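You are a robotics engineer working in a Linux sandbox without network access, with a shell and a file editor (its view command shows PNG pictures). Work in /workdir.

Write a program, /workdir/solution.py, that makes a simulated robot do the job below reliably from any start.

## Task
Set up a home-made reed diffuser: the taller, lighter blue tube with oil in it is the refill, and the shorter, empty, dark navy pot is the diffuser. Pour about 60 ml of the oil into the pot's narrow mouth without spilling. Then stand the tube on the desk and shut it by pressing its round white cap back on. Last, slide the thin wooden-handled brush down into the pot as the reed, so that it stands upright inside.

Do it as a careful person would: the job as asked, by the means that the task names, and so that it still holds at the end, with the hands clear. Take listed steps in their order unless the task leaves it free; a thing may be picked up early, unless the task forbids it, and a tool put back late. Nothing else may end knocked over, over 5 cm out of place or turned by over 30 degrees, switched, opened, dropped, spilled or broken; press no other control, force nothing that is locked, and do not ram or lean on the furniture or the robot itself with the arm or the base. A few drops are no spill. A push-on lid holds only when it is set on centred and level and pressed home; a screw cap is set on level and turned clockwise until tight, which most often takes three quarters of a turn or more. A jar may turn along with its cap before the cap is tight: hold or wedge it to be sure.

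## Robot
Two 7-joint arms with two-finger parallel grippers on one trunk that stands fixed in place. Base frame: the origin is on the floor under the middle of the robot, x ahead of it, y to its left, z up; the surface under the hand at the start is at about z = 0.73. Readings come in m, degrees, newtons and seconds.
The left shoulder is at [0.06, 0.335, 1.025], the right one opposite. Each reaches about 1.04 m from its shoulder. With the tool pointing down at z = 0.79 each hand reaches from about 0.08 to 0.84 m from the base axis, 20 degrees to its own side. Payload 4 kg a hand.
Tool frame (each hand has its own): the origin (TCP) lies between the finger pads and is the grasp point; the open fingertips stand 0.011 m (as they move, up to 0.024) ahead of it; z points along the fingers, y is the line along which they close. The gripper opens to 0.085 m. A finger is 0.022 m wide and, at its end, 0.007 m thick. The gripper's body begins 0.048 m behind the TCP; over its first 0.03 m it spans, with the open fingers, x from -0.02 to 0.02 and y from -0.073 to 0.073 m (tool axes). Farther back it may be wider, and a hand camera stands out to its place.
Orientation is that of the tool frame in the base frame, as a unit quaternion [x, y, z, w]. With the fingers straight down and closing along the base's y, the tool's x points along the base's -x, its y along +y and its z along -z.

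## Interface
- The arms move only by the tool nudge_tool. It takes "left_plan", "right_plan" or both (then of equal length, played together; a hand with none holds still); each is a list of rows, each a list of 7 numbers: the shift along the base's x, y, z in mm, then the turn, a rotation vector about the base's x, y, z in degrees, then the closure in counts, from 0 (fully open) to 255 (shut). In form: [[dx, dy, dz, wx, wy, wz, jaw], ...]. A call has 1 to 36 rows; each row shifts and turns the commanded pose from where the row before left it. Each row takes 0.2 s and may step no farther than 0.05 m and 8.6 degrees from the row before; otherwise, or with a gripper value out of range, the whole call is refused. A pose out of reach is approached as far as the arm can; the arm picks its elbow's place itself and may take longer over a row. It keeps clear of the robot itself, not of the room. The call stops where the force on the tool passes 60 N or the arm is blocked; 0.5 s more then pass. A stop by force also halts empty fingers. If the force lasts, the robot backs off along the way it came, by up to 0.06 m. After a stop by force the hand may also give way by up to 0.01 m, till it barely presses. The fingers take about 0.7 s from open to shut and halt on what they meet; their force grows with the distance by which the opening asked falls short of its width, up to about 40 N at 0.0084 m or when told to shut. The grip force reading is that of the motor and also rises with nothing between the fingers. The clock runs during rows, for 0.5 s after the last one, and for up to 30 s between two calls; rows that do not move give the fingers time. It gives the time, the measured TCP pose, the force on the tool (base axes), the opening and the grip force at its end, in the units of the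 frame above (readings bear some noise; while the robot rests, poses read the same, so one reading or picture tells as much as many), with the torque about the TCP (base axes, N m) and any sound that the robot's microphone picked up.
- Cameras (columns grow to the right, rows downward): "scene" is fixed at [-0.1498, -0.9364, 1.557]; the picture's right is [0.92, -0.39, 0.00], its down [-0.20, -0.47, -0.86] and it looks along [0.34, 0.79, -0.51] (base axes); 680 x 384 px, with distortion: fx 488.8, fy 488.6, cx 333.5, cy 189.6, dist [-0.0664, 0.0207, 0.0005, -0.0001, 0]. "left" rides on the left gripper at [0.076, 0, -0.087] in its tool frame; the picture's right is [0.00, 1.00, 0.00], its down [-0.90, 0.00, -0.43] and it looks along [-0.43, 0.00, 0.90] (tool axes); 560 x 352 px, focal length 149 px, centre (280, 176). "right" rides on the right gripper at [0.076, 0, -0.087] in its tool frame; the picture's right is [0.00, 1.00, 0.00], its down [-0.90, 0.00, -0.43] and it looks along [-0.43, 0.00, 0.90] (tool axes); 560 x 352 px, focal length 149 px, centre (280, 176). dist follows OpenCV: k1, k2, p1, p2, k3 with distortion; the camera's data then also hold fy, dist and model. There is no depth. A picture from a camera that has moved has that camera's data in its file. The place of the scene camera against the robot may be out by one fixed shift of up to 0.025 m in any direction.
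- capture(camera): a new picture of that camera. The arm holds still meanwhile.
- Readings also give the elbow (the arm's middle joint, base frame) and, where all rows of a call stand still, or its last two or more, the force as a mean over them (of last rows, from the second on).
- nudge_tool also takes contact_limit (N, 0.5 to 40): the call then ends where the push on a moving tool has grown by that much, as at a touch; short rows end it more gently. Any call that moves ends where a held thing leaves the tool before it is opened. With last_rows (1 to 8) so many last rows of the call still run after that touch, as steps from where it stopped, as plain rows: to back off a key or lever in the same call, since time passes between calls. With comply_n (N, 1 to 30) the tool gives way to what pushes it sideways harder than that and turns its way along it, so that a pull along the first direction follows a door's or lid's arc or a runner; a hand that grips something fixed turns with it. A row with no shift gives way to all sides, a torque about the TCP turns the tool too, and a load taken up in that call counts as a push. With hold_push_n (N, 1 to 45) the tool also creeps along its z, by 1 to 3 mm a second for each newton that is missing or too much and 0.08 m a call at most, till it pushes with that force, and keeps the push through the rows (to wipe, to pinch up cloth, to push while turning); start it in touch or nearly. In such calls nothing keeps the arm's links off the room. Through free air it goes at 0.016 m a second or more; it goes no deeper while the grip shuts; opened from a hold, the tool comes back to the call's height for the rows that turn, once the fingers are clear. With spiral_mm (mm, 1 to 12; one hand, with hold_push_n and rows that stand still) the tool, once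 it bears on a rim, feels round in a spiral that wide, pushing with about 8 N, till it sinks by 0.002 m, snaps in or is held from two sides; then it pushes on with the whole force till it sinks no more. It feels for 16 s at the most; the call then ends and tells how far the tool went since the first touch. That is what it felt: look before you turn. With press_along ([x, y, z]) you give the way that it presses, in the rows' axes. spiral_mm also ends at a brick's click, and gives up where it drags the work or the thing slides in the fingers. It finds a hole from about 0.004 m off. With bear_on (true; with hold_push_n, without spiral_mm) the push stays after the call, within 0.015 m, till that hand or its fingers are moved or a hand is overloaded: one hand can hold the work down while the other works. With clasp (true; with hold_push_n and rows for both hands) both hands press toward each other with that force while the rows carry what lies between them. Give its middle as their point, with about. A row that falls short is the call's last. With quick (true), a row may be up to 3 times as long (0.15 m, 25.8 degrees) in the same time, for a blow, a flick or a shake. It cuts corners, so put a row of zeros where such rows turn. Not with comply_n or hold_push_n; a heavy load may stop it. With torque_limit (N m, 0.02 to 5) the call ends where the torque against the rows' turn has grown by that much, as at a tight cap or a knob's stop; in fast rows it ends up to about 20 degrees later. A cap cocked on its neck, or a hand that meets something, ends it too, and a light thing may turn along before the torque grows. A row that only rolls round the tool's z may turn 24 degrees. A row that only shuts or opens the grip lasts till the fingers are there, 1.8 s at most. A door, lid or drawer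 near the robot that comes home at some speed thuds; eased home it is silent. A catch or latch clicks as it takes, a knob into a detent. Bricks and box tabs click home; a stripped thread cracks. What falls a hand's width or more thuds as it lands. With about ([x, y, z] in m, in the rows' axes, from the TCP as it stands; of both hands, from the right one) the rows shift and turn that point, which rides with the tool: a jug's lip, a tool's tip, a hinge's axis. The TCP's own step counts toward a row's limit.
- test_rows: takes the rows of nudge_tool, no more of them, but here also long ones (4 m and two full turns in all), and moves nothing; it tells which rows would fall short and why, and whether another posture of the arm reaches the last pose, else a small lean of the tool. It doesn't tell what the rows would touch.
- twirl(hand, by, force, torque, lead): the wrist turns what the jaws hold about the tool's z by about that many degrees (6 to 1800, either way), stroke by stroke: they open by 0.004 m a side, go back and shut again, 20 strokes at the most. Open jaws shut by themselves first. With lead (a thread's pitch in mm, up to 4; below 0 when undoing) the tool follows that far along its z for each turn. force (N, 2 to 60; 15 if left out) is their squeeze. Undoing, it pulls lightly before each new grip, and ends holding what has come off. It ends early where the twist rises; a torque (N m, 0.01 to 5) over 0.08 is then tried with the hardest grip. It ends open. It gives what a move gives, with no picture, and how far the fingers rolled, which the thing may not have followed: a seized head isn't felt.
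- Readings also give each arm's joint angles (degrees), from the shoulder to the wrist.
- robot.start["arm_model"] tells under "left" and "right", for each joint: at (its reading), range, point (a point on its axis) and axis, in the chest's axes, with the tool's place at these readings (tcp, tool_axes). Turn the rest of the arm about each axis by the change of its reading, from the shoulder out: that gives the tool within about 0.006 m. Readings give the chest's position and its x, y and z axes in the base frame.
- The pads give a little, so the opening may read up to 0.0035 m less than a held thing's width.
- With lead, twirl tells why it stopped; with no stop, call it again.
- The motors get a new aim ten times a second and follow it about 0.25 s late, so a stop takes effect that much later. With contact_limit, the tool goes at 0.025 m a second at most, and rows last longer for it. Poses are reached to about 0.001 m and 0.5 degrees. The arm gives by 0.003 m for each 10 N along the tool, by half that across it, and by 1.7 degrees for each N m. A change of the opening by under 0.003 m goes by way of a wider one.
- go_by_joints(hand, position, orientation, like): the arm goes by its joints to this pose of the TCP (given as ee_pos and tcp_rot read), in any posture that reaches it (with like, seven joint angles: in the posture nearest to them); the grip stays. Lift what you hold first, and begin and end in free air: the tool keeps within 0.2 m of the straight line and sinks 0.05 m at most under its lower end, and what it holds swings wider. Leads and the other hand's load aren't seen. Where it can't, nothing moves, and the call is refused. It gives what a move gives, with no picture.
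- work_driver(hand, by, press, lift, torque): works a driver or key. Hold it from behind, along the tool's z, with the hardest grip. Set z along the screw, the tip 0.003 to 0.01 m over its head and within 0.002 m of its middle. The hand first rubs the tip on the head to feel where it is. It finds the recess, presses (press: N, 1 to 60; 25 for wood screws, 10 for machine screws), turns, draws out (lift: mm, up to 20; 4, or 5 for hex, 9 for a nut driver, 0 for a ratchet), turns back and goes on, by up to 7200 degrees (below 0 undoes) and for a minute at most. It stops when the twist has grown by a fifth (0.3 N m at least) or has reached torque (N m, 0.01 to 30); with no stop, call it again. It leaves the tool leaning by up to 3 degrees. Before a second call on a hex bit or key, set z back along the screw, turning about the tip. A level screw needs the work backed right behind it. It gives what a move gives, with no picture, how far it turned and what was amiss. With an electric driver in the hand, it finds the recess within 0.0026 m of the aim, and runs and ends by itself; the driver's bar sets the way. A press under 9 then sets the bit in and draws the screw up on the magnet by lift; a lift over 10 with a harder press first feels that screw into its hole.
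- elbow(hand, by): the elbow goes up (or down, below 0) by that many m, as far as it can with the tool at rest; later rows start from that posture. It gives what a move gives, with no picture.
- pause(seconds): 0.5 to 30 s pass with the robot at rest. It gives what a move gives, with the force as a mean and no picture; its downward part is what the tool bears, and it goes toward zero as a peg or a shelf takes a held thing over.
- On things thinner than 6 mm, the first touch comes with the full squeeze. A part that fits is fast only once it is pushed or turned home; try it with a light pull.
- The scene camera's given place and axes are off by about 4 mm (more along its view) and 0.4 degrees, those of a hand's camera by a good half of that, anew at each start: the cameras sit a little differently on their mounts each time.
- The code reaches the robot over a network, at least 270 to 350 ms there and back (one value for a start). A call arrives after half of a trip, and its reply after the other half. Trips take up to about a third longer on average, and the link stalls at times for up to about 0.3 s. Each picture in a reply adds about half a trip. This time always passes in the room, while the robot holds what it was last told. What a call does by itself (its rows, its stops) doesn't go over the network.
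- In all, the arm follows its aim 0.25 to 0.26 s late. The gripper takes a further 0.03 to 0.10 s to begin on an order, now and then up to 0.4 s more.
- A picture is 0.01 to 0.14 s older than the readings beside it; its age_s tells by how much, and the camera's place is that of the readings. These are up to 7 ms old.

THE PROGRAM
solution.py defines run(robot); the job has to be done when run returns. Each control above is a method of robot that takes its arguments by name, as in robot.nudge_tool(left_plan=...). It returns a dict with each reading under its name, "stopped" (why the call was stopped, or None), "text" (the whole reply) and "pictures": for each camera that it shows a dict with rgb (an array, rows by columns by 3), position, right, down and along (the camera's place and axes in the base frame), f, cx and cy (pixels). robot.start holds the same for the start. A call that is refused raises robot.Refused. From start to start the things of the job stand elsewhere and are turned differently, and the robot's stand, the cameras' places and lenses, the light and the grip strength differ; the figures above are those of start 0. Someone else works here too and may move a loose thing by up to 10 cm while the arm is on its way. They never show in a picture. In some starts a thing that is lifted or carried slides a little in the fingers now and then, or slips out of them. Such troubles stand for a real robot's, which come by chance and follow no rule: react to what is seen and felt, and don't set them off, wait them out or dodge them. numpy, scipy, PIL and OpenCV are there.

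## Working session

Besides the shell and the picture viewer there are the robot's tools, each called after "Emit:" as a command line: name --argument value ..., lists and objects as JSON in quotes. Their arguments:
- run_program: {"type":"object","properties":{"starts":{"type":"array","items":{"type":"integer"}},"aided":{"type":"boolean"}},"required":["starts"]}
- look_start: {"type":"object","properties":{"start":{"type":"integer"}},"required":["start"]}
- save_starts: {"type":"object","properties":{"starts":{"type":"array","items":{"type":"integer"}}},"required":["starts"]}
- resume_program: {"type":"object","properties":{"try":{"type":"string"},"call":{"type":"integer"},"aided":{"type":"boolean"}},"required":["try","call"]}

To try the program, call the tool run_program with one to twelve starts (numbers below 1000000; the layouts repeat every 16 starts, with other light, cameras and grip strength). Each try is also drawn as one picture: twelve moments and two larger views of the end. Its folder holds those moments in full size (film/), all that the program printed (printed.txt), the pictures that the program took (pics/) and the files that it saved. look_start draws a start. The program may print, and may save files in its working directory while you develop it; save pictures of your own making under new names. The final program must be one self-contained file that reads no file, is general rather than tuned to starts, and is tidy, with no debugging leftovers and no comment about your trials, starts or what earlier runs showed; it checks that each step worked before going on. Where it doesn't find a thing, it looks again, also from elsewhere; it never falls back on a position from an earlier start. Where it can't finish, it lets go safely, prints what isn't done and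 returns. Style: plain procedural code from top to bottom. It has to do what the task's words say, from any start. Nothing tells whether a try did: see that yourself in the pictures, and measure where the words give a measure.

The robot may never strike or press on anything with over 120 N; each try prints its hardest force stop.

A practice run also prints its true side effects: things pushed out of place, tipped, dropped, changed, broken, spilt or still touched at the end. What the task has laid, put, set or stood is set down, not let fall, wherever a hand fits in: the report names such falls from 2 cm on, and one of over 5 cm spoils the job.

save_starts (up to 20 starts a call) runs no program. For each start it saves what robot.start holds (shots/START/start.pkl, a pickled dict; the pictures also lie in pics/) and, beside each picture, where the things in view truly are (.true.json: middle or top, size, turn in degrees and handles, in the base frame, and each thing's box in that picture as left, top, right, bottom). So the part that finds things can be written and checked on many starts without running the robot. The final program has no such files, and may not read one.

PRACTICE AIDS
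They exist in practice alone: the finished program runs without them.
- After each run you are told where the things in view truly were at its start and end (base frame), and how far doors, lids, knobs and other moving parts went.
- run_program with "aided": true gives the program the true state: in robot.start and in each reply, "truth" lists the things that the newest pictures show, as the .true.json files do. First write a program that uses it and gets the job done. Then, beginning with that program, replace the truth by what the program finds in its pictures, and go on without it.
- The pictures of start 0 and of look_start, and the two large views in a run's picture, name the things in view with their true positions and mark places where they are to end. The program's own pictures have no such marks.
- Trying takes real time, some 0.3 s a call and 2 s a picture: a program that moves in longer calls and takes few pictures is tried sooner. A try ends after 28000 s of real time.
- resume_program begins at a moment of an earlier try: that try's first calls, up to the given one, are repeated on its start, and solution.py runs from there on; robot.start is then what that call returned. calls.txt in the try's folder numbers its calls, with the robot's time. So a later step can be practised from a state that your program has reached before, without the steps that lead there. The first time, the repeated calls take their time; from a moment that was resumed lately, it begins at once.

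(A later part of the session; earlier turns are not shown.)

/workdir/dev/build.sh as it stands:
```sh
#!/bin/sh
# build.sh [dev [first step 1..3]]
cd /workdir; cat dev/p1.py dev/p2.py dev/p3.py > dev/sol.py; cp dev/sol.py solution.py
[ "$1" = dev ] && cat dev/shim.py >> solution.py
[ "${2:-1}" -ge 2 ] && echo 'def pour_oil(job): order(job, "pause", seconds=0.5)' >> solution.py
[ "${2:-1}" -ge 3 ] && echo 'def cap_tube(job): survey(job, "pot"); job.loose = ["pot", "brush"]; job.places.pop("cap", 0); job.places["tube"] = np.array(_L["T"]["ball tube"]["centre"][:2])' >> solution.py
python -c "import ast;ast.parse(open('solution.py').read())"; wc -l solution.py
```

```bash
cd /workdir && cat dev/p3.py
```

```text
# ---------------------------------------------------------------- taking hold and letting go

def approach(grasp):
    """The poses that lead to a grasp: high up, above all things, just short of it, and the grasp."""
    short = shifted(grasp, -0.055 * tool_axes(grasp)[:, 2])
    return [np.r_[above(short, HIGH), grasp[3], max(grasp[4], 60)], at_height(short, CLEAR), short, grasp]


def squeezing(job):
    """Whether something keeps the fingers from closing as far as asked."""
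    return reading(job, "grip_width") > OPEN * (1 - job.jaw[job.hand] / 255) + 0.0015


def note_load(job, name, point):
    """Notes how a thing whose outline has its origin at point lies in the fingers."""
    here = pose_now(job)
    offset = (point - here[:3]) @ tool_now(job)
    job.load = SimpleNamespace(name=name, rests=[(point, here[3])], first=(offset, here[4]), offset=offset,
                               pitch=here[4])


def take(job, name, point):
    """Shuts the fingers on the thing at point."""
    for opening in SQUEEZES[name]:
        set_jaw(job, opening)
        if squeezing(job):
            break
    note_load(job, name, point)
    if not holding(job):
        raise Trouble(f"the fingers missed the {name}")


def holding(job):
    least, most = WIDTHS[job.load.name]
    return squeezing(job) and least < reading(job, "grip_width") < most


def load_axes(job):
    """The held thing's own ahead, left and up, in the tool frame."""
    return tool_axes(np.array([0, 0, 0, 0, job.load.pitch])).T


def load_place(job):
    return reading(job, "ee_pos") + tool_now(job) @ job.load.offset


def measure_load(job, pic):
    """Measures how the held thing lies in the fingers now, as it may slide. Tells whether it was made out.

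    The load's offset is where its outline is in the tool frame; its pitch is that of the tool at which it
    is level as it was on the desk.
    """
    load = job.load
    fit = {"tube": fit_held_tube, "cap": fit_held_cap, "brush": fit_held_brush}[load.name]
    values, support = fit(pic, load_place(job), pic.tool @ load_axes(job))
    if support < (0.7 if load.name == "cap" else 0.6):
        return False
    load.offset = load.offset + load_axes(job) @ values[:3]
    load.pitch -= values[3]
    return True


def check_load(job):
    """Makes sure that the thing is still held well. Returns the picture."""
    load = job.load
    if not holding(job):
        raise Trouble(f"the {load.name} is not in the fingers")
    pic = look(job)
    made_out = measure_load(job, pic)
    slip = np.linalg.norm(load.offset - load.first[0]), abs(load.pitch - load.first[1])
    if not made_out or np.any(np.greater(slip, PLAY[load.name])):
        raise Trouble(f"the {load.name} has slipped in the fingers")
    return pic


def lower_load(job, place, heading):
    """Brings the held thing over a place and lowers it gently onto the desk.

    The tube is kept upright. With the cap or the brush, the hand comes down as it took them and presses them flat.
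    """
    load, here = job.load, pose_now(job)
    offset, pitch = (load.offset, load.pitch) if load.name == "tube" else load.first
    force, slack = (3, 0.004) if load.name == "tube" else (8, 0.015)
    rest = pose_for(place, heading, pitch, offset)
    lift = TURNING if here[4] < pitch - 45 else LIFT[load.name]
    over = shifted(rest, (lift if np.linalg.norm((place - load_place(job))[:2]) > 0.01 else 0.006) * UP)
    over[2] = max(over[2], here[2] + 0.004)
    move(job, at_height(here, over[2] - DESK), speed=0.06)
    move(job, over, speed=0.08)
    touched = over[2] > rest[2] + 0.015 and feel(job, shifted(rest, 0.012 * UP), 0.025, force)
    touched = touched or feel(job, shifted(rest, -0.015 * UP), 0.008, force)
    measure_load(job, look(job))
    if not touched or load_place(job)[2] > place[2] + slack:
        raise Trouble(f"the {load.name} did not get down to the desk")


def rest_below(job):
    """The resting place straight below the held thing, and the hand's heading."""
    return np.r_[load_place(job)[:2], job.load.rests[0][0][2]], pose_now(job)[3]


def put_down(job):
    """Sets the held thing down at the first of its resting places that it gets to, or else straight below.

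    A tube that has slid down to the desk is stood right there.
    """
    load = job.load
    if load.name == "tube" and load_place(job)[2] < rest_below(job)[0][2] + 0.004:
        load.rests.insert(0, rest_below(job))
    for rest in load.rests:
        try:
            lower_load(job, *rest)
            return
        except Trouble:
            if not holding(job):
                raise
    lower_load(job, *rest_below(job))


def let_go(job):
    name, job.load = job.load.name, None
    set_jaw(job, OPENING[name])


def withdraw(job):
    """Draws the empty hand back and up; where the arm can't go that way, the fingers turn down as it rises."""
    here = pose_now(job)
    if here[2] < DESK + CLEAR - 0.01:
        glide(job, [approach(here)[2]], 0.05, 25)
    for pitch in (here[4], 75, 90):
        here = np.r_[pose_now(job)[:4], pitch]
        high = np.r_[above(here, HIGH), here[3], max(pitch, 60)]
        glide(job, [at_height(here, max(here[2] - DESK, CLEAR)), high], 0.12, 25)
        if shortfall(job, high)[2] < 0.05:
            break
    set_jaw(job, OPEN)


# ---------------------------------------------------------------- pouring

def tilt_for(kept):
    """The tilt at which the tube can keep just so many ml."""
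    tilts, bore = np.arange(0, 90, 0.1), BORE["tube"]
    across = span(bore, bore / 100)
    depths = HEIGHT["tube"] - FLOOR - np.outer(np.tan(np.radians(tilts)), bore - across)
    volumes = np.maximum(depths, 0) @ (2 * np.sqrt(np.abs(bore ** 2 - across ** 2))) * bore / 100 * 1e6
    return np.interp(-kept, -volumes, tilts)


def pouring_pose(mouth, heading, tilt, load, back=0.004):
    """The pose that holds the tilted tube with its lip low over the pot, so far back from the mouth's middle."""
    angle, ahead = np.radians(tilt), level(heading)
    height = max(0.009 + 0.022 / max(np.tan(angle), 0.7), CARRY + HEIGHT["tube"] * np.cos(angle) - HEIGHT["pot"])
    rim = mouth + height * UP - back * ahead - RADIUS["tube"] * (np.cos(angle) * ahead - np.sin(angle) * UP)
    return pose_for(rim, heading, load.pitch + tilt, load.offset)


def carrying_pose(place, heading, load):
    return pose_for(above(place, CARRY + HEIGHT["tube"]), heading, load.pitch, load.offset)


def beside(pot, heading):
    """Where the tube is tilted and righted."""
    return above(pot, 0) - 0.1 * level(heading)


def tube_grasp(place, heading):
    return pose_for(above(place, HEIGHT["tube"] - TUBE_GRIP), heading, TUBE_PITCH)


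def place_for_tube(job):
    """A bare spot near the tube's own that leaves the hand room at the other things."""
    tube = above(job.places["tube"], 0)
    spots = tube + grid(span(0.1, 0.01), span(0.1, 0.01), [0])
    costs = np.linalg.norm(spots - tube, axis=1) ** 2 * np.where(bare_share(job, spots) < 1, 1000, 0.1)
    costs += 0.003 * (1 - bare_share(job, spots, radius=0.07))
    for name in job.places.keys() & {"pot", "cap"}:
        costs += np.maximum(0.14 - np.linalg.norm(spots[:, :2] - job.places[name], axis=1), 0) ** 2
    if "brush" in job.places:
        grasp, balls = brush_grasp(job.places["brush"], 100), hand_balls(OPENING["brush"])
        centres = grasp[:3] + balls[:, :3] @ tool_axes(grasp).T
        rooms = [(distances(centres, [(x, y, RADIUS["cap"], 0.15)]) - balls[:, 3]).min() for x, y, _ in spots]
        costs += 3 * np.maximum(0.035 - np.array(rooms), 0) ** 2
    return spots[costs.argmin()]


def ways_to_pour(job, spot):
    """The ways to take the tube from the side, pour from it and stand it on the spot."""
    pot, axis = job.places["pot"], tool_axes(np.array([0, 0, 0, 0, TUBE_PITCH]))[2]
    load = SimpleNamespace(offset=TUBE_GRIP * axis, pitch=TUBE_PITCH)
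    loaded = np.vstack([hand_balls(0.05), [(*((TUBE_GRIP - depth) * axis), RADIUS["tube"])
                                           for depth in np.linspace(0, HEIGHT["tube"] - 0.02, 5)]])
    for heading in span(135, 15):
        reach, leave = approach(tube_grasp(job.places["tube"], heading)), approach(tube_grasp(spot, heading))
        cost = sum(crowding(job, path, hand_balls(OPEN), {"tube"}) for path in (reach, leave))
        for toward in heading + span(90, 22.5):
            carry = [carrying_pose(place, turn, load) for place, turn
                     in ((job.places["tube"], heading), (beside(pot, toward), toward), (spot, heading))]
            tip = [carry[1], *(pouring_pose(above(pot, HEIGHT["pot"]), toward, tilt, load) for tilt in (38, 78))]
            yield SimpleNamespace(
                path=[*reach, *tip, *carry[1:], *leave[:1:-1]], heading=heading, toward=toward,
                cost=cost + crowding(job, carry, loaded, {"tube"}) + crowding(job, tip, loaded, {"tube", "pot"})
                + 4 * (1 - bare_share(job, np.linspace(spot, beside(pot, toward), 5)).mean()))


def carry_tube(job, place, heading):
    """Carries the tube upright in short legs; after each, sees that it is still held and the pot has stayed."""
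    start, end = np.r_[load_place(job)[:2], pose_now(job)[3]], np.r_[place[:2], heading]
    end[2] = start[2] + (heading - start[2] + 180) % 360 - 180
    for station in np.linspace(start, end, int(np.linalg.norm((end - start)[:2]) / 0.08) + 2)[1:]:
        creep(job, carrying_pose(station, station[2], job.load))
        pic = check_load(job)
        mouth = project(pic, above(job.places["pot"], HEIGHT["pot"] - 0.01) + 0.6 * RADIUS["pot"] * spokes(12))
        lip = project(pic, load_place(job) + RADIUS["tube"] * level_axes(pic)[:, 0])
        in_view = np.all((mouth > 0) & (mouth < [2 * pic.centre[0], lip[1]]))
        if in_view and pixels(pic.dark, mouth).mean() < 0.4:
            raise Trouble("the pot is not where it was")


def oil_in_tube(job, pic):
    return measure_oil(pic, "tube", load_place(job), pic.tool @ load_axes(job))


def tilt_now(job):
    return pose_now(job)[4] - job.load.pitch


def tilt_tube(job, mouth, heading, tilt, seconds, **lip):
    """Tilts the tube about its lip, which stays over the pot."""
    tilts = np.linspace(tilt_now(job), tilt, 6)
    move(job, *(pouring_pose(mouth, heading, tilt, job.load, **lip) for tilt in tilts[1:]),
         speed=0.025, turning=max(np.ptp(tilts) / seconds, 0.8))


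def tip_out(job, heading):
    """Tilts the tube by stages until it can hold only what it is to keep, and rights it again.

    Returns how many ml have gone over by now, by the tilt and by the levels in the pot and in the tube.
    """
    mouth, dry = above(job.places["pot"], HEIGHT["pot"]), tilt_for(job.oil) - 8
    try:
        move(job, pouring_pose(mouth, heading, dry - 8, job.load, back=0.052), speed=0.04, turning=10)
        mouth = measure_top(check_load(job), "pot", mouth)
        move(job, pouring_pose(mouth, heading, dry, job.load), speed=0.03, turning=8)
        check_load(job)
        for tilt in tilt_for(job.oil + np.array([1 / 3, 2 / 3, 0.9, 1, 1, 1]) * (job.keep - job.oil)):
            if tilt_now(job) < tilt - 0.5:
                tilt_tube(job, mouth, heading, tilt, 5)
                mouth = measure_top(check_load(job), "pot", mouth)
        order(job, "pause", seconds=3)
        tilt_tube(job, mouth, heading, dry + 12, 2.5, back=0.016)
        order(job, "pause", seconds=2)
        pic = look(job)
    finally:
        if tilt_now(job) > dry + 2:
            tilt_tube(job, mouth, heading, dry, 2, back=0.012)
        move(job, carrying_pose(beside(mouth, heading), heading, job.load), speed=0.04, turning=12)
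    in_pot = measure_oil(pic, "pot", measure_top(pic, "pot", mouth), level_axes(pic))
    in_tube = oil_in_tube(job, check_load(job))
    if in_pot is None and in_tube is None:
        raise Trouble("the oil could not be made out")
    amounts = [job.oil - job.keep - CLING, in_pot, None if in_tube is None else job.oil - in_tube]
    return np.median([amount for amount in amounts if amount is not None])


def pour_oil(job):
    survey(job, "tube", "pot")
    if job.oil is None:
        job.spot = place_for_tube(job)
    way = set_out(job, list(ways_to_pour(job, job.spot)))
    move(job, way.path[1])
    look_again(job, "tube")
    rim = above(job.places["tube"], HEIGHT["tube"])
    for stage in (2, 3):
        creep(job, approach(tube_grasp(rim, way.heading))[stage])
        rim = measure_top(look(job), "tube", rim)
    take(job, "tube", rim)
    pic = check_load(job)
    job.load.rests.insert(0, (np.r_[job.spot[:2], load_place(job)[2]], way.heading))
    if job.oil is None:
        job.oil = oil_in_tube(job, pic)
        if job.oil is None:
            raise Trouble("the oil could not be made out")
        job.keep = job.oil - DOSE - CLING
    move(job, shifted(pose_now(job), CARRY * UP), speed=0.04)
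    check_load(job)
    for _ in range(3):
        if job.poured < DOSE - 4:
            carry_tube(job, beside(job.places["pot"], way.toward), way.toward)
            job.poured = tip_out(job, way.toward)
            job.keep = max(job.keep - (DOSE - job.poured), job.oil - DOSE - 12)
    if job.poured < DOSE - 8:
        raise Trouble("too little oil has come out")
    carry_tube(job, job.spot, way.heading)
    put_down(job)
    let_go(job)


# ---------------------------------------------------------------- capping

def cap_grasp(cap, heading, pitch, height=0.012):
    return pose_for(above(cap, height), heading, pitch, (0, 0, 0.013))


def camera_over(place, heading, pitch=90, height=CLEAR):
    """The pose, fingers down, from which the camera looks down on a place."""
    return pose_for(above(place, height), heading, pitch, (0.076, 0, 0))


def ways_to_cap(job):
    """The ways to take the cap from above and set it on the tube."""
    tube = job.places["tube"]
    for heading, pitch in grid(np.arange(-180, 180, 15), [90, 75, 60]):
        reach = approach(cap_grasp(job.places["cap"], heading, pitch))
        press = approach(shifted(cap_grasp(tube, heading, pitch), (HEIGHT["tube"] - CAP_SEAT) * UP))
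        yield SimpleNamespace(
            path=[*reach, reach[1], camera_over(tube, heading), *press[2:]], heading=heading, pitch=pitch,
            cost=crowding(job, reach, hand_balls(OPENING["cap"]), {"cap"}) + (90 - pitch) / 10
            + crowding(job, press, hand_balls(OPENING["cap"]), {"cap", "tube"}))


def ways_to_turn(job):
    """The ways to rock the hand to and fro over the cap."""
    cap = job.places["cap"]
    for heading in np.arange(-180, 180, 15):
        path = [*approach(cap_grasp(cap, heading, 90)), *(cap_grasp(cap, heading, pitch) for pitch in (40, 85, 130))]
        yield SimpleNamespace(path=path, heading=heading, pitch=90,
                              cost=crowding(job, path, hand_balls(OPENING["cap"]), {"cap"}))


def reach_cap(job, way):
    """Brings the open fingers round the cap. Returns the middle of its upper face."""
    set_jaw(job, OPENING["cap"])
    move(job, way.path[1])
    job.views.append(look_again(job, "cap"))
    top = above(job.places["cap"], HEIGHT["cap"])
    creep(job, *approach(cap_grasp(top, way.heading, way.pitch))[2:])
    return top


def turn_cap_over(job):
    """Turns the cap over by two quarter turns, standing it on its edge in between."""
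    way = set_out(job, list(ways_to_turn(job)))
    place = reach_cap(job, way)
    for start, end in ((0.015, RADIUS["cap"]), (RADIUS["cap"], 0.015)):
        creep(job, cap_grasp(place, way.heading, 85, start), cap_grasp(place, way.heading, 40, start))
        set_jaw(job, 0)
        try:
            move(job, *(cap_grasp(place, way.heading, pitch, 0.04) for pitch in (40, 85, 130)), speed=0.04)
            feel(job, cap_grasp(place, way.heading, 130, end - 0.004), 0.008)
        finally:
            set_jaw(job, OPENING["cap"])
        place = place - 0.008 * level(way.heading)
    creep(job, cap_grasp(place, way.heading, 90, 0.04))


def seat_cap(job, rim, heading):
    """Lowers the cap, centred and level, until it sinks over the rim; if it lands on the rim, tries next to it."""
    load = job.load
    for shift in [np.zeros(3), np.zeros(3), *(0.0018 * spokes(6))]:
        move(job, pose_for(rim + shift + (HEIGHT["cap"] + 0.014) * UP, heading, load.pitch, load.offset), speed=0.05)
        check_load(job)
        on_rim = pose_for(rim + shift + HEIGHT["cap"] * UP, heading, load.pitch, load.offset)
        for height, gain in ((0.009, 1), (0.006, 1 / 2), (0.003, 1 / 3)):
            move(job, shifted(pose_now(job), shortfall(job, on_rim) * [gain, gain, 1] + height * UP), speed=0.02)
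        below = shifted(pose_now(job), (shortfall(job, on_rim)[2] - CAP_SEAT - 0.006) * UP)
        if (feel(job, below, 0.004) and shortfall(job, on_rim)[2] > CAP_SEAT / 2) or "snap" in job.heard:
            return
        move(job, shifted(pose_now(job), 0.012 * UP), speed=0.02)
    raise Trouble("the cap does not go onto the tube")


def press_cap(job, rim, heading):
    """Presses on the middle of the seated cap with the shut fingertips."""
    top = pose_for(rim + (HEIGHT["cap"] - CAP_SEAT) * UP, heading, 90, (0, 0, 0.024))
    move(job, shifted(pose_now(job), 0.025 * UP), shifted(top, 0.014 * UP), speed=0.04)
    set_jaw(job, 0)
    if not feel(job, shifted(top, -0.01 * UP), 0.006):
        raise Trouble("the cap is not on the tube")
    order(job, "nudge_tool", **{f"{job.hand}_plan": [[0] * 6 + [job.jaw[job.hand]]] * 12}, hold_push_n=30)
    move(job, shifted(top, 0.025 * UP), speed=0.03)


def tug_cap(job, cap, grasp):
    """Takes the cap again and lifts it a little: it is fast if the tube's weight hangs on it."""
    set_jaw(job, OPENING["cap"])
    creep(job, shifted(grasp, 0.025 * UP), grasp)
    set_jaw(job, 0)
    job.load = cap
    move(job, shifted(grasp, 0.005 * UP), speed=0.01)
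    order(job, "pause", seconds=3)
    if reading(job, "mean force")[2] > -0.7:
        raise Trouble("the cap does not hold")
    feel(job, shifted(grasp, -0.005 * UP), 0.006)
    let_go(job)


def cap_tube(job):
    survey(job, "cap", "tube")
    way = set_out(job, list(ways_to_cap(job)))
    top = reach_cap(job, way)
    if not any(shows_print(pic, top) for pic in job.views):
        withdraw(job)
        turn_cap_over(job)
        raise Trouble("the cap lay upside down and had to be turned over")
    grasp = pose_now(job)
    take(job, "cap", top)
    move(job, shifted(grasp, 0.03 * UP), speed=0.04)
    check_load(job)
    move(job, *approach(grasp)[2:0:-1])
    move(job, camera_over(job.places["tube"], way.heading))
    rim = measure_top(check_load(job), "tube", above(job.places["tube"], HEIGHT["tube"]))
    job.heard = ""
    seat_cap(job, rim, way.heading)
    cap, grasp = job.load, pose_now(job)
    let_go(job)
    press_cap(job, rim, way.heading)
    if "snap" not in job.heard:
        tug_cap(job, cap, grasp)
    job.loose = ["pot", "brush"]
    del job.places["cap"]


# ---------------------------------------------------------------- the reed

def brush_grasp(brush, pitch, station=BRUSH_GRIP, turn=0):
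    """A grasp so far from the brush's middle; unless it is turned round, with the camera over the bristles."""
    return pose_for(above(brush, BRUSH_AXIS) + station * level(brush[2]), brush[2] + turn, pitch, (0, 0, 0.021))


def reed_pose(tip, heading, lean, load):
    """The pose that holds the brush with the tip of its handle at a point, leaning toward the hand."""
    axis = np.cos(np.radians(lean)) * UP - np.sin(np.radians(lean)) * level(heading)
    return pose_for(tip + BRUSH_HALF * axis, heading, load.pitch - 90 - lean, load.offset)


def ways_to_reed(job):
    """The ways to take the brush from above, turn it upright and lower it into the pot."""
    brush, pot = job.places["brush"], job.places["pot"]
    for pitch in (90, 95, 100, 105, 110):
        reach = approach(brush_grasp(brush, pitch))
        load = SimpleNamespace(offset=(above(brush, BRUSH_AXIS) - reach[-1][:3]) @ tool_axes(reach[-1]), pitch=pitch)
        cost = crowding(job, reach, hand_balls(OPENING["brush"]), {"brush"}) + ((pitch - 104) / 5) ** 2
        for heading in span(135, 15):
            leave = approach(reed_pose(above(pot, FLOOR), heading, REED_LEAN, load))
            lower = [at_height(leave[-1], TURNING), *leave[::-1]]
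            beneath = np.linspace(above(brush, 0), above(pot, 0) - 0.15 * level(heading), 6)
            carry = [at_height(reach[2], OVERHEAD), camera_over(pot, heading, pitch, OVERHEAD)]
            yield SimpleNamespace(
                path=[*reach, *carry, *lower], heading=heading, grip=(pitch,),
                cost=cost + crowding(job, lower, hand_balls(OPEN), {"brush", "pot"})
                + 3 * (1 - bare_share(job, beneath[1:]).mean()))


def tightness(job, brush):
    """A cost that grows as the hand lacks room to take the brush at its ferrule."""
    return crowding(job, approach(brush_grasp(brush, 95)), hand_balls(OPENING["brush"]), {"brush"})


def place_for_brush(job):
    """A bare place near the brush's own where the hand has room to take it."""
    changes = grid(span(0.18, 0.03), span(0.18, 0.03), span(90, 45))
    places = job.places["brush"] + changes
    spots = above(places, 0) + span(0.09, 0.03)[:, None, None] * level(places[:, 2])
    costs = np.linalg.norm(changes * [5, 5, 0.005], axis=1) - 100 * bare_share(job, spots, "brush", 0.045).mean(0)
    return places[np.argmin(costs + [3 * tightness(job, place) for place in places])]


def ways_to_free(job, aim):
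    """The ways to take the brush anywhere along its length, best not where it was tried before, and lay it down."""
    for grip in grid([45, 60, 75, 90, 105], span(0.075, 0.025), [0, 180]):
        pitch, station, _ = grip
        reach, leave = (approach(brush_grasp(place, *grip)) for place in (job.places["brush"], aim))
        cost = sum(crowding(job, path, hand_balls(OPENING["brush"]), {"brush"}) for path in (reach, leave))
        yield SimpleNamespace(
            path=[*reach, reach[0], *leave], grip=grip,
            cost=cost + abs(pitch - 90) / 20 + 70 * abs(station - BRUSH_GRIP) + 4 * job.stations.count(station))


def take_brush(job, way):
    """Feels for the desk with a finger on either side of the brush, and takes it."""
    set_jaw(job, OPENING["brush"])
    move(job, way.path[1])
    look_again(job, "brush")
    creep(job, approach(brush_grasp(job.places["brush"], *way.grip))[2])
    look_again(job, "brush")
    grasp = brush_grasp(job.places["brush"], *way.grip)
    creep(job, shifted(grasp, 0.012 * UP))
    if not feel(job, shifted(grasp, -0.01 * UP), speed=0.006):
        raise Trouble("the fingers did not meet the desk beside the brush")
    grasp[2] = pose_now(job)[2] + 0.002
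    move(job, grasp, speed=0.01)
    take(job, "brush", above(job.places["brush"], BRUSH_AXIS))


def free_brush(job):
    """Moves a brush that lies too near other things to where there is room to take it properly."""
    aim = place_for_brush(job)
    way = set_out(job, list(ways_to_free(job, aim)))
    job.stations.append(way.grip[1])
    take_brush(job, way)
    job.load.rests.insert(0, (above(aim, BRUSH_AXIS), way.path[-1][3]))
    get_clear(job)


def check_handle(job):
    """Makes sure that the brush is held well and does not droop, which would shorten its handle in the picture."""
    pic = check_load(job)
    droop = np.radians(max(5, 107 - job.load.pitch)) * (BRUSH_HALF + BRUSH_GRIP)
    tips = grid([-BRUSH_HALF], span(0.012, 0.002), [-droop])
    if sample(pic, pic.wood, load_place(job) + tips @ (pic.tool @ load_axes(job)).T).max() < 0.5:
        raise Trouble("the brush droops in the fingers")


def measure_droop(job):
    """Notes and returns how far the upright brush has turned in the fingers, by its tip against the pot's far wall."""
    load, pic = job.load, check_load(job)
    droops = np.arange(0, 10, 0.5)
    angles, sides = grid(np.radians(droops), span(0.008, 0.002)).T
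    length = BRUSH_HALF + BRUSH_GRIP
    tips = np.c_[BRUSH_GRIP - length * np.cos(angles), sides, -length * np.sin(angles)]
    blue = sample(pic, pic.blue, load_place(job) + tips @ (pic.tool @ load_axes(job)).T)
    droop = droops[blue.reshape(len(droops), -1).min(1) > 0.5].max(initial=0)
    load.offset = load.offset - BRUSH_GRIP * np.radians(droop) * load_axes(job)[:, 2]
    load.pitch += droop
    return droop


def check_entry(pic, mouth, heading):
    """Makes sure that the held handle shows in the pot's mouth and is hidden by its near wall."""
    opening = mouth + np.vstack([0.006 * spokes(6), 0.014 * spokes(12)])
    wall = mouth - RADIUS["pot"] * level(heading) - np.linspace(0.01, 0.03, 5)[:, None] * UP
    if sample(pic, pic.wood, opening).mean() < 0.1 or sample(pic, pic.warmth, wall).mean() > -0.02:
        raise Trouble("the brush has missed the pot")


def ground_reed(job, mouth, heading):
    """Lowers the brush onto the pot's floor, as near the wall as it goes freely. Returns a picture of that."""
    for offset in (0.013, 0.007, 0):
        low = reed_pose(above(mouth, FLOOR + 0.012) - offset * level(heading), heading, REED_LEAN, job.load)
        touched = feel(job, low, 0.02, 1) or feel(job, shifted(low, -0.024 * UP), 0.006, 1)
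        if not holding(job):
            raise Trouble("the brush is not in the fingers")
        pic = look(job)
        measure_load(job, pic)
        if touched and load_place(job)[2] < DESK + FLOOR + BRUSH_HALF + 0.015:
            return pic
    raise Trouble("the brush did not meet the pot's floor")


def lower_reed(job, mouth, heading):
    """Turns the brush upright, slides it into the pot, and stands it on the floor."""
    load, entry = job.load, mouth + 0.02 * UP - 0.006 * level(heading)
    move(job, at_height(pose_now(job), TURNING - 0.05), at_height(reed_pose(entry, heading, 0, load), TURNING))
    check_load(job)
    creep(job, reed_pose(entry, heading, 0, load))
    while measure_droop(job) > 3:
        creep(job, reed_pose(entry, heading, 0, load))
    creep(job, *(reed_pose(entry - depth * UP, heading, 0, load) for depth in (0, 0.06)))
    check_entry(ground_reed(job, mouth, heading), mouth, heading)


def straighten_reed(job, mouth, heading):
    """If the brush that was let go has slid aslant in the pot, takes it again and stands it up."""
    axes = tool_axes(np.r_[mouth, heading, -REED_SLANT]) * [1, -1, -1]
    middle = above(mouth, FLOOR) + 0.02 * level(heading) + BRUSH_HALF * axes[:, 0]
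    if not shows_reed_at(look(job), above(mouth, HEIGHT["pot"]), middle, axes):
        return
    creep(job, pose_for(middle + BRUSH_GRIP * axes[:, 0], heading, pose_now(job)[4], (0, 0, 0.012)))
    take(job, "brush", middle)
    job.load.pitch += 90 + REED_SLANT
    try:
        move(job, shifted(pose_now(job), 0.004 * axes[:, 0]), speed=0.01)
        ground_reed(job, mouth, heading)
    finally:
        let_go(job)


def insert_brush(job):
    survey(job, "brush", "pot")
    if tightness(job, job.places["brush"]) > 12:
        free_brush(job)
        survey(job, "brush", "pot")
    way = set_out(job, list(ways_to_reed(job)))
    take_brush(job, way)
    lay_on_edge = reading(job, "grip_width") < 0.01
    if lay_on_edge:
        note_load(job, "brush", above(job.places["brush"], BRUSH_AXIS + BRUSH_EDGE))
    grasp = pose_now(job)
    move(job, shifted(grasp, 0.03 * UP), speed=0.04)
    check_handle(job)
    short = approach(grasp)[2]
    move(job, short, at_height(short, OVERHEAD))
    move(job, camera_over(job.places["pot"], way.heading, job.load.pitch, OVERHEAD))
    mouth = measure_top(check_load(job), "pot", above(job.places["pot"], HEIGHT["pot"]))
    lower_reed(job, mouth, way.heading)
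    let_go(job)
    straighten_reed(job, mouth, way.heading)


def stand_reed(job):
    attempt(job, insert_brush, "bringing the brush to the pot")
    get_clear(job)
    survey(job, "pot")
    if not reed_stands(job.views, job.places["pot"]) or search(job.views, "brush")[1] > 0.85:
        raise Trouble("the brush does not stand in the pot")


# ---------------------------------------------------------------- the job

def attempt(job, action, title):
    """Carries out the action and tells whether it worked."""
    try:
        action(job)
    except (Trouble, job.robot.Refused) as trouble:
        print(f"While {title}: {trouble}.")
        return False
    return True


def get_clear(job):
    """Sets down what is still held, lets go and withdraws, as far as each of these works."""
    if job.load and holding(job):
        measure_load(job, look(job))
        attempt(job, put_down, "getting clear")
    if job.load:
        attempt(job, let_go, "getting clear")
    attempt(job, withdraw, "getting clear")


def run(robot):
    job = SimpleNamespace(robot=robot, now=robot.start, arms=robot.start["arm_model"], hand="right", heard="",
                          jaw={"left": 0, "right": 0}, loose=["tube", "pot", "cap", "brush"], places={},
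                          views=[], clutter=None, load=None, spot=None, oil=None, keep=None, poured=0,
                          stations=[])
    steps = [(pour_oil, "pouring the oil and standing the tube on the desk"), (cap_tube, "capping the tube"),
             (stand_reed, "standing the brush in the pot")]
    for index, (step, title) in enumerate(steps):
        for _ in range(ATTEMPTS):
            done = attempt(job, step, title)
            get_clear(job)
            if done:
                break
        else:
            print("Not done:", "; ".join(title for _, title in steps[index:]))
            return
    if not tube_stands(job.views, job.places["tube"]):
        print("Not done: the tube no longer stands where it was put")
```

```bash
cd /workdir && sed -i 's/feel(job, shifted(low, -0.024 \* UP), 0.006, 1)/feel(job, shifted(low, -0.03 * UP), 0.006, 1)/' dev/p3.py && dev/build.sh && awk 'length>120' solution.py; grep -n "truth\|_L\b\|open(" solution.py; cp solution.py dev/final_v7.py; python -m pyflakes solution.py 2>&1 | head; cat dev/chk.py
```

```text
1345 solution.py
python3.13: No module named pyflakes
import sys; sys.path.insert(0,'dev')
from fin import *
T=[]
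for d in sorted(glob.glob(f'runs/{sys.argv[1]}_start*')):
    run=d[5:];F=files(run);I=np.array([info(f) for f in F])
    V=[load(f) for f in F[:4]];pot=search(V,'pot')[0]
    # last picture of the pour: hand pitched over the pot
    lip=I[:,:2]+.06*level(I[:,3])[:,:2]
    k=[i for i in range(len(F)) if .82<I[i,2]<.88 and I[i,4]>70 and np.linalg.norm(lip[i]-pot)<.04]
    p=load(F[k[-1]]);g=above(pot,.11)
    for dx in (0,.008,-.008):
        try: top=measure_top(p,'pot',g+[0,dx,0]);break
        except Trouble: pass
    ml=measure_oil(p,'pot',top,level_axes(p))
    calls=open(d+'/calls.txt').read()
    print(run,p.name,'pot ml',ml and round(ml,1),'pauses',calls.count('pause'))
    ax=level_axes(p);pts=top+arc(BORE['pot'],70)[0][::6]@ax.T-(HEIGHT['pot']-FLOOR-(ml or 0)/1e6/np.pi/BORE['pot']**2)*UP
    T.append(tile(p,project(p,pts),f'{run} {ml or 0:.0f} ml',size=300,half=35))
sheet(T)
```

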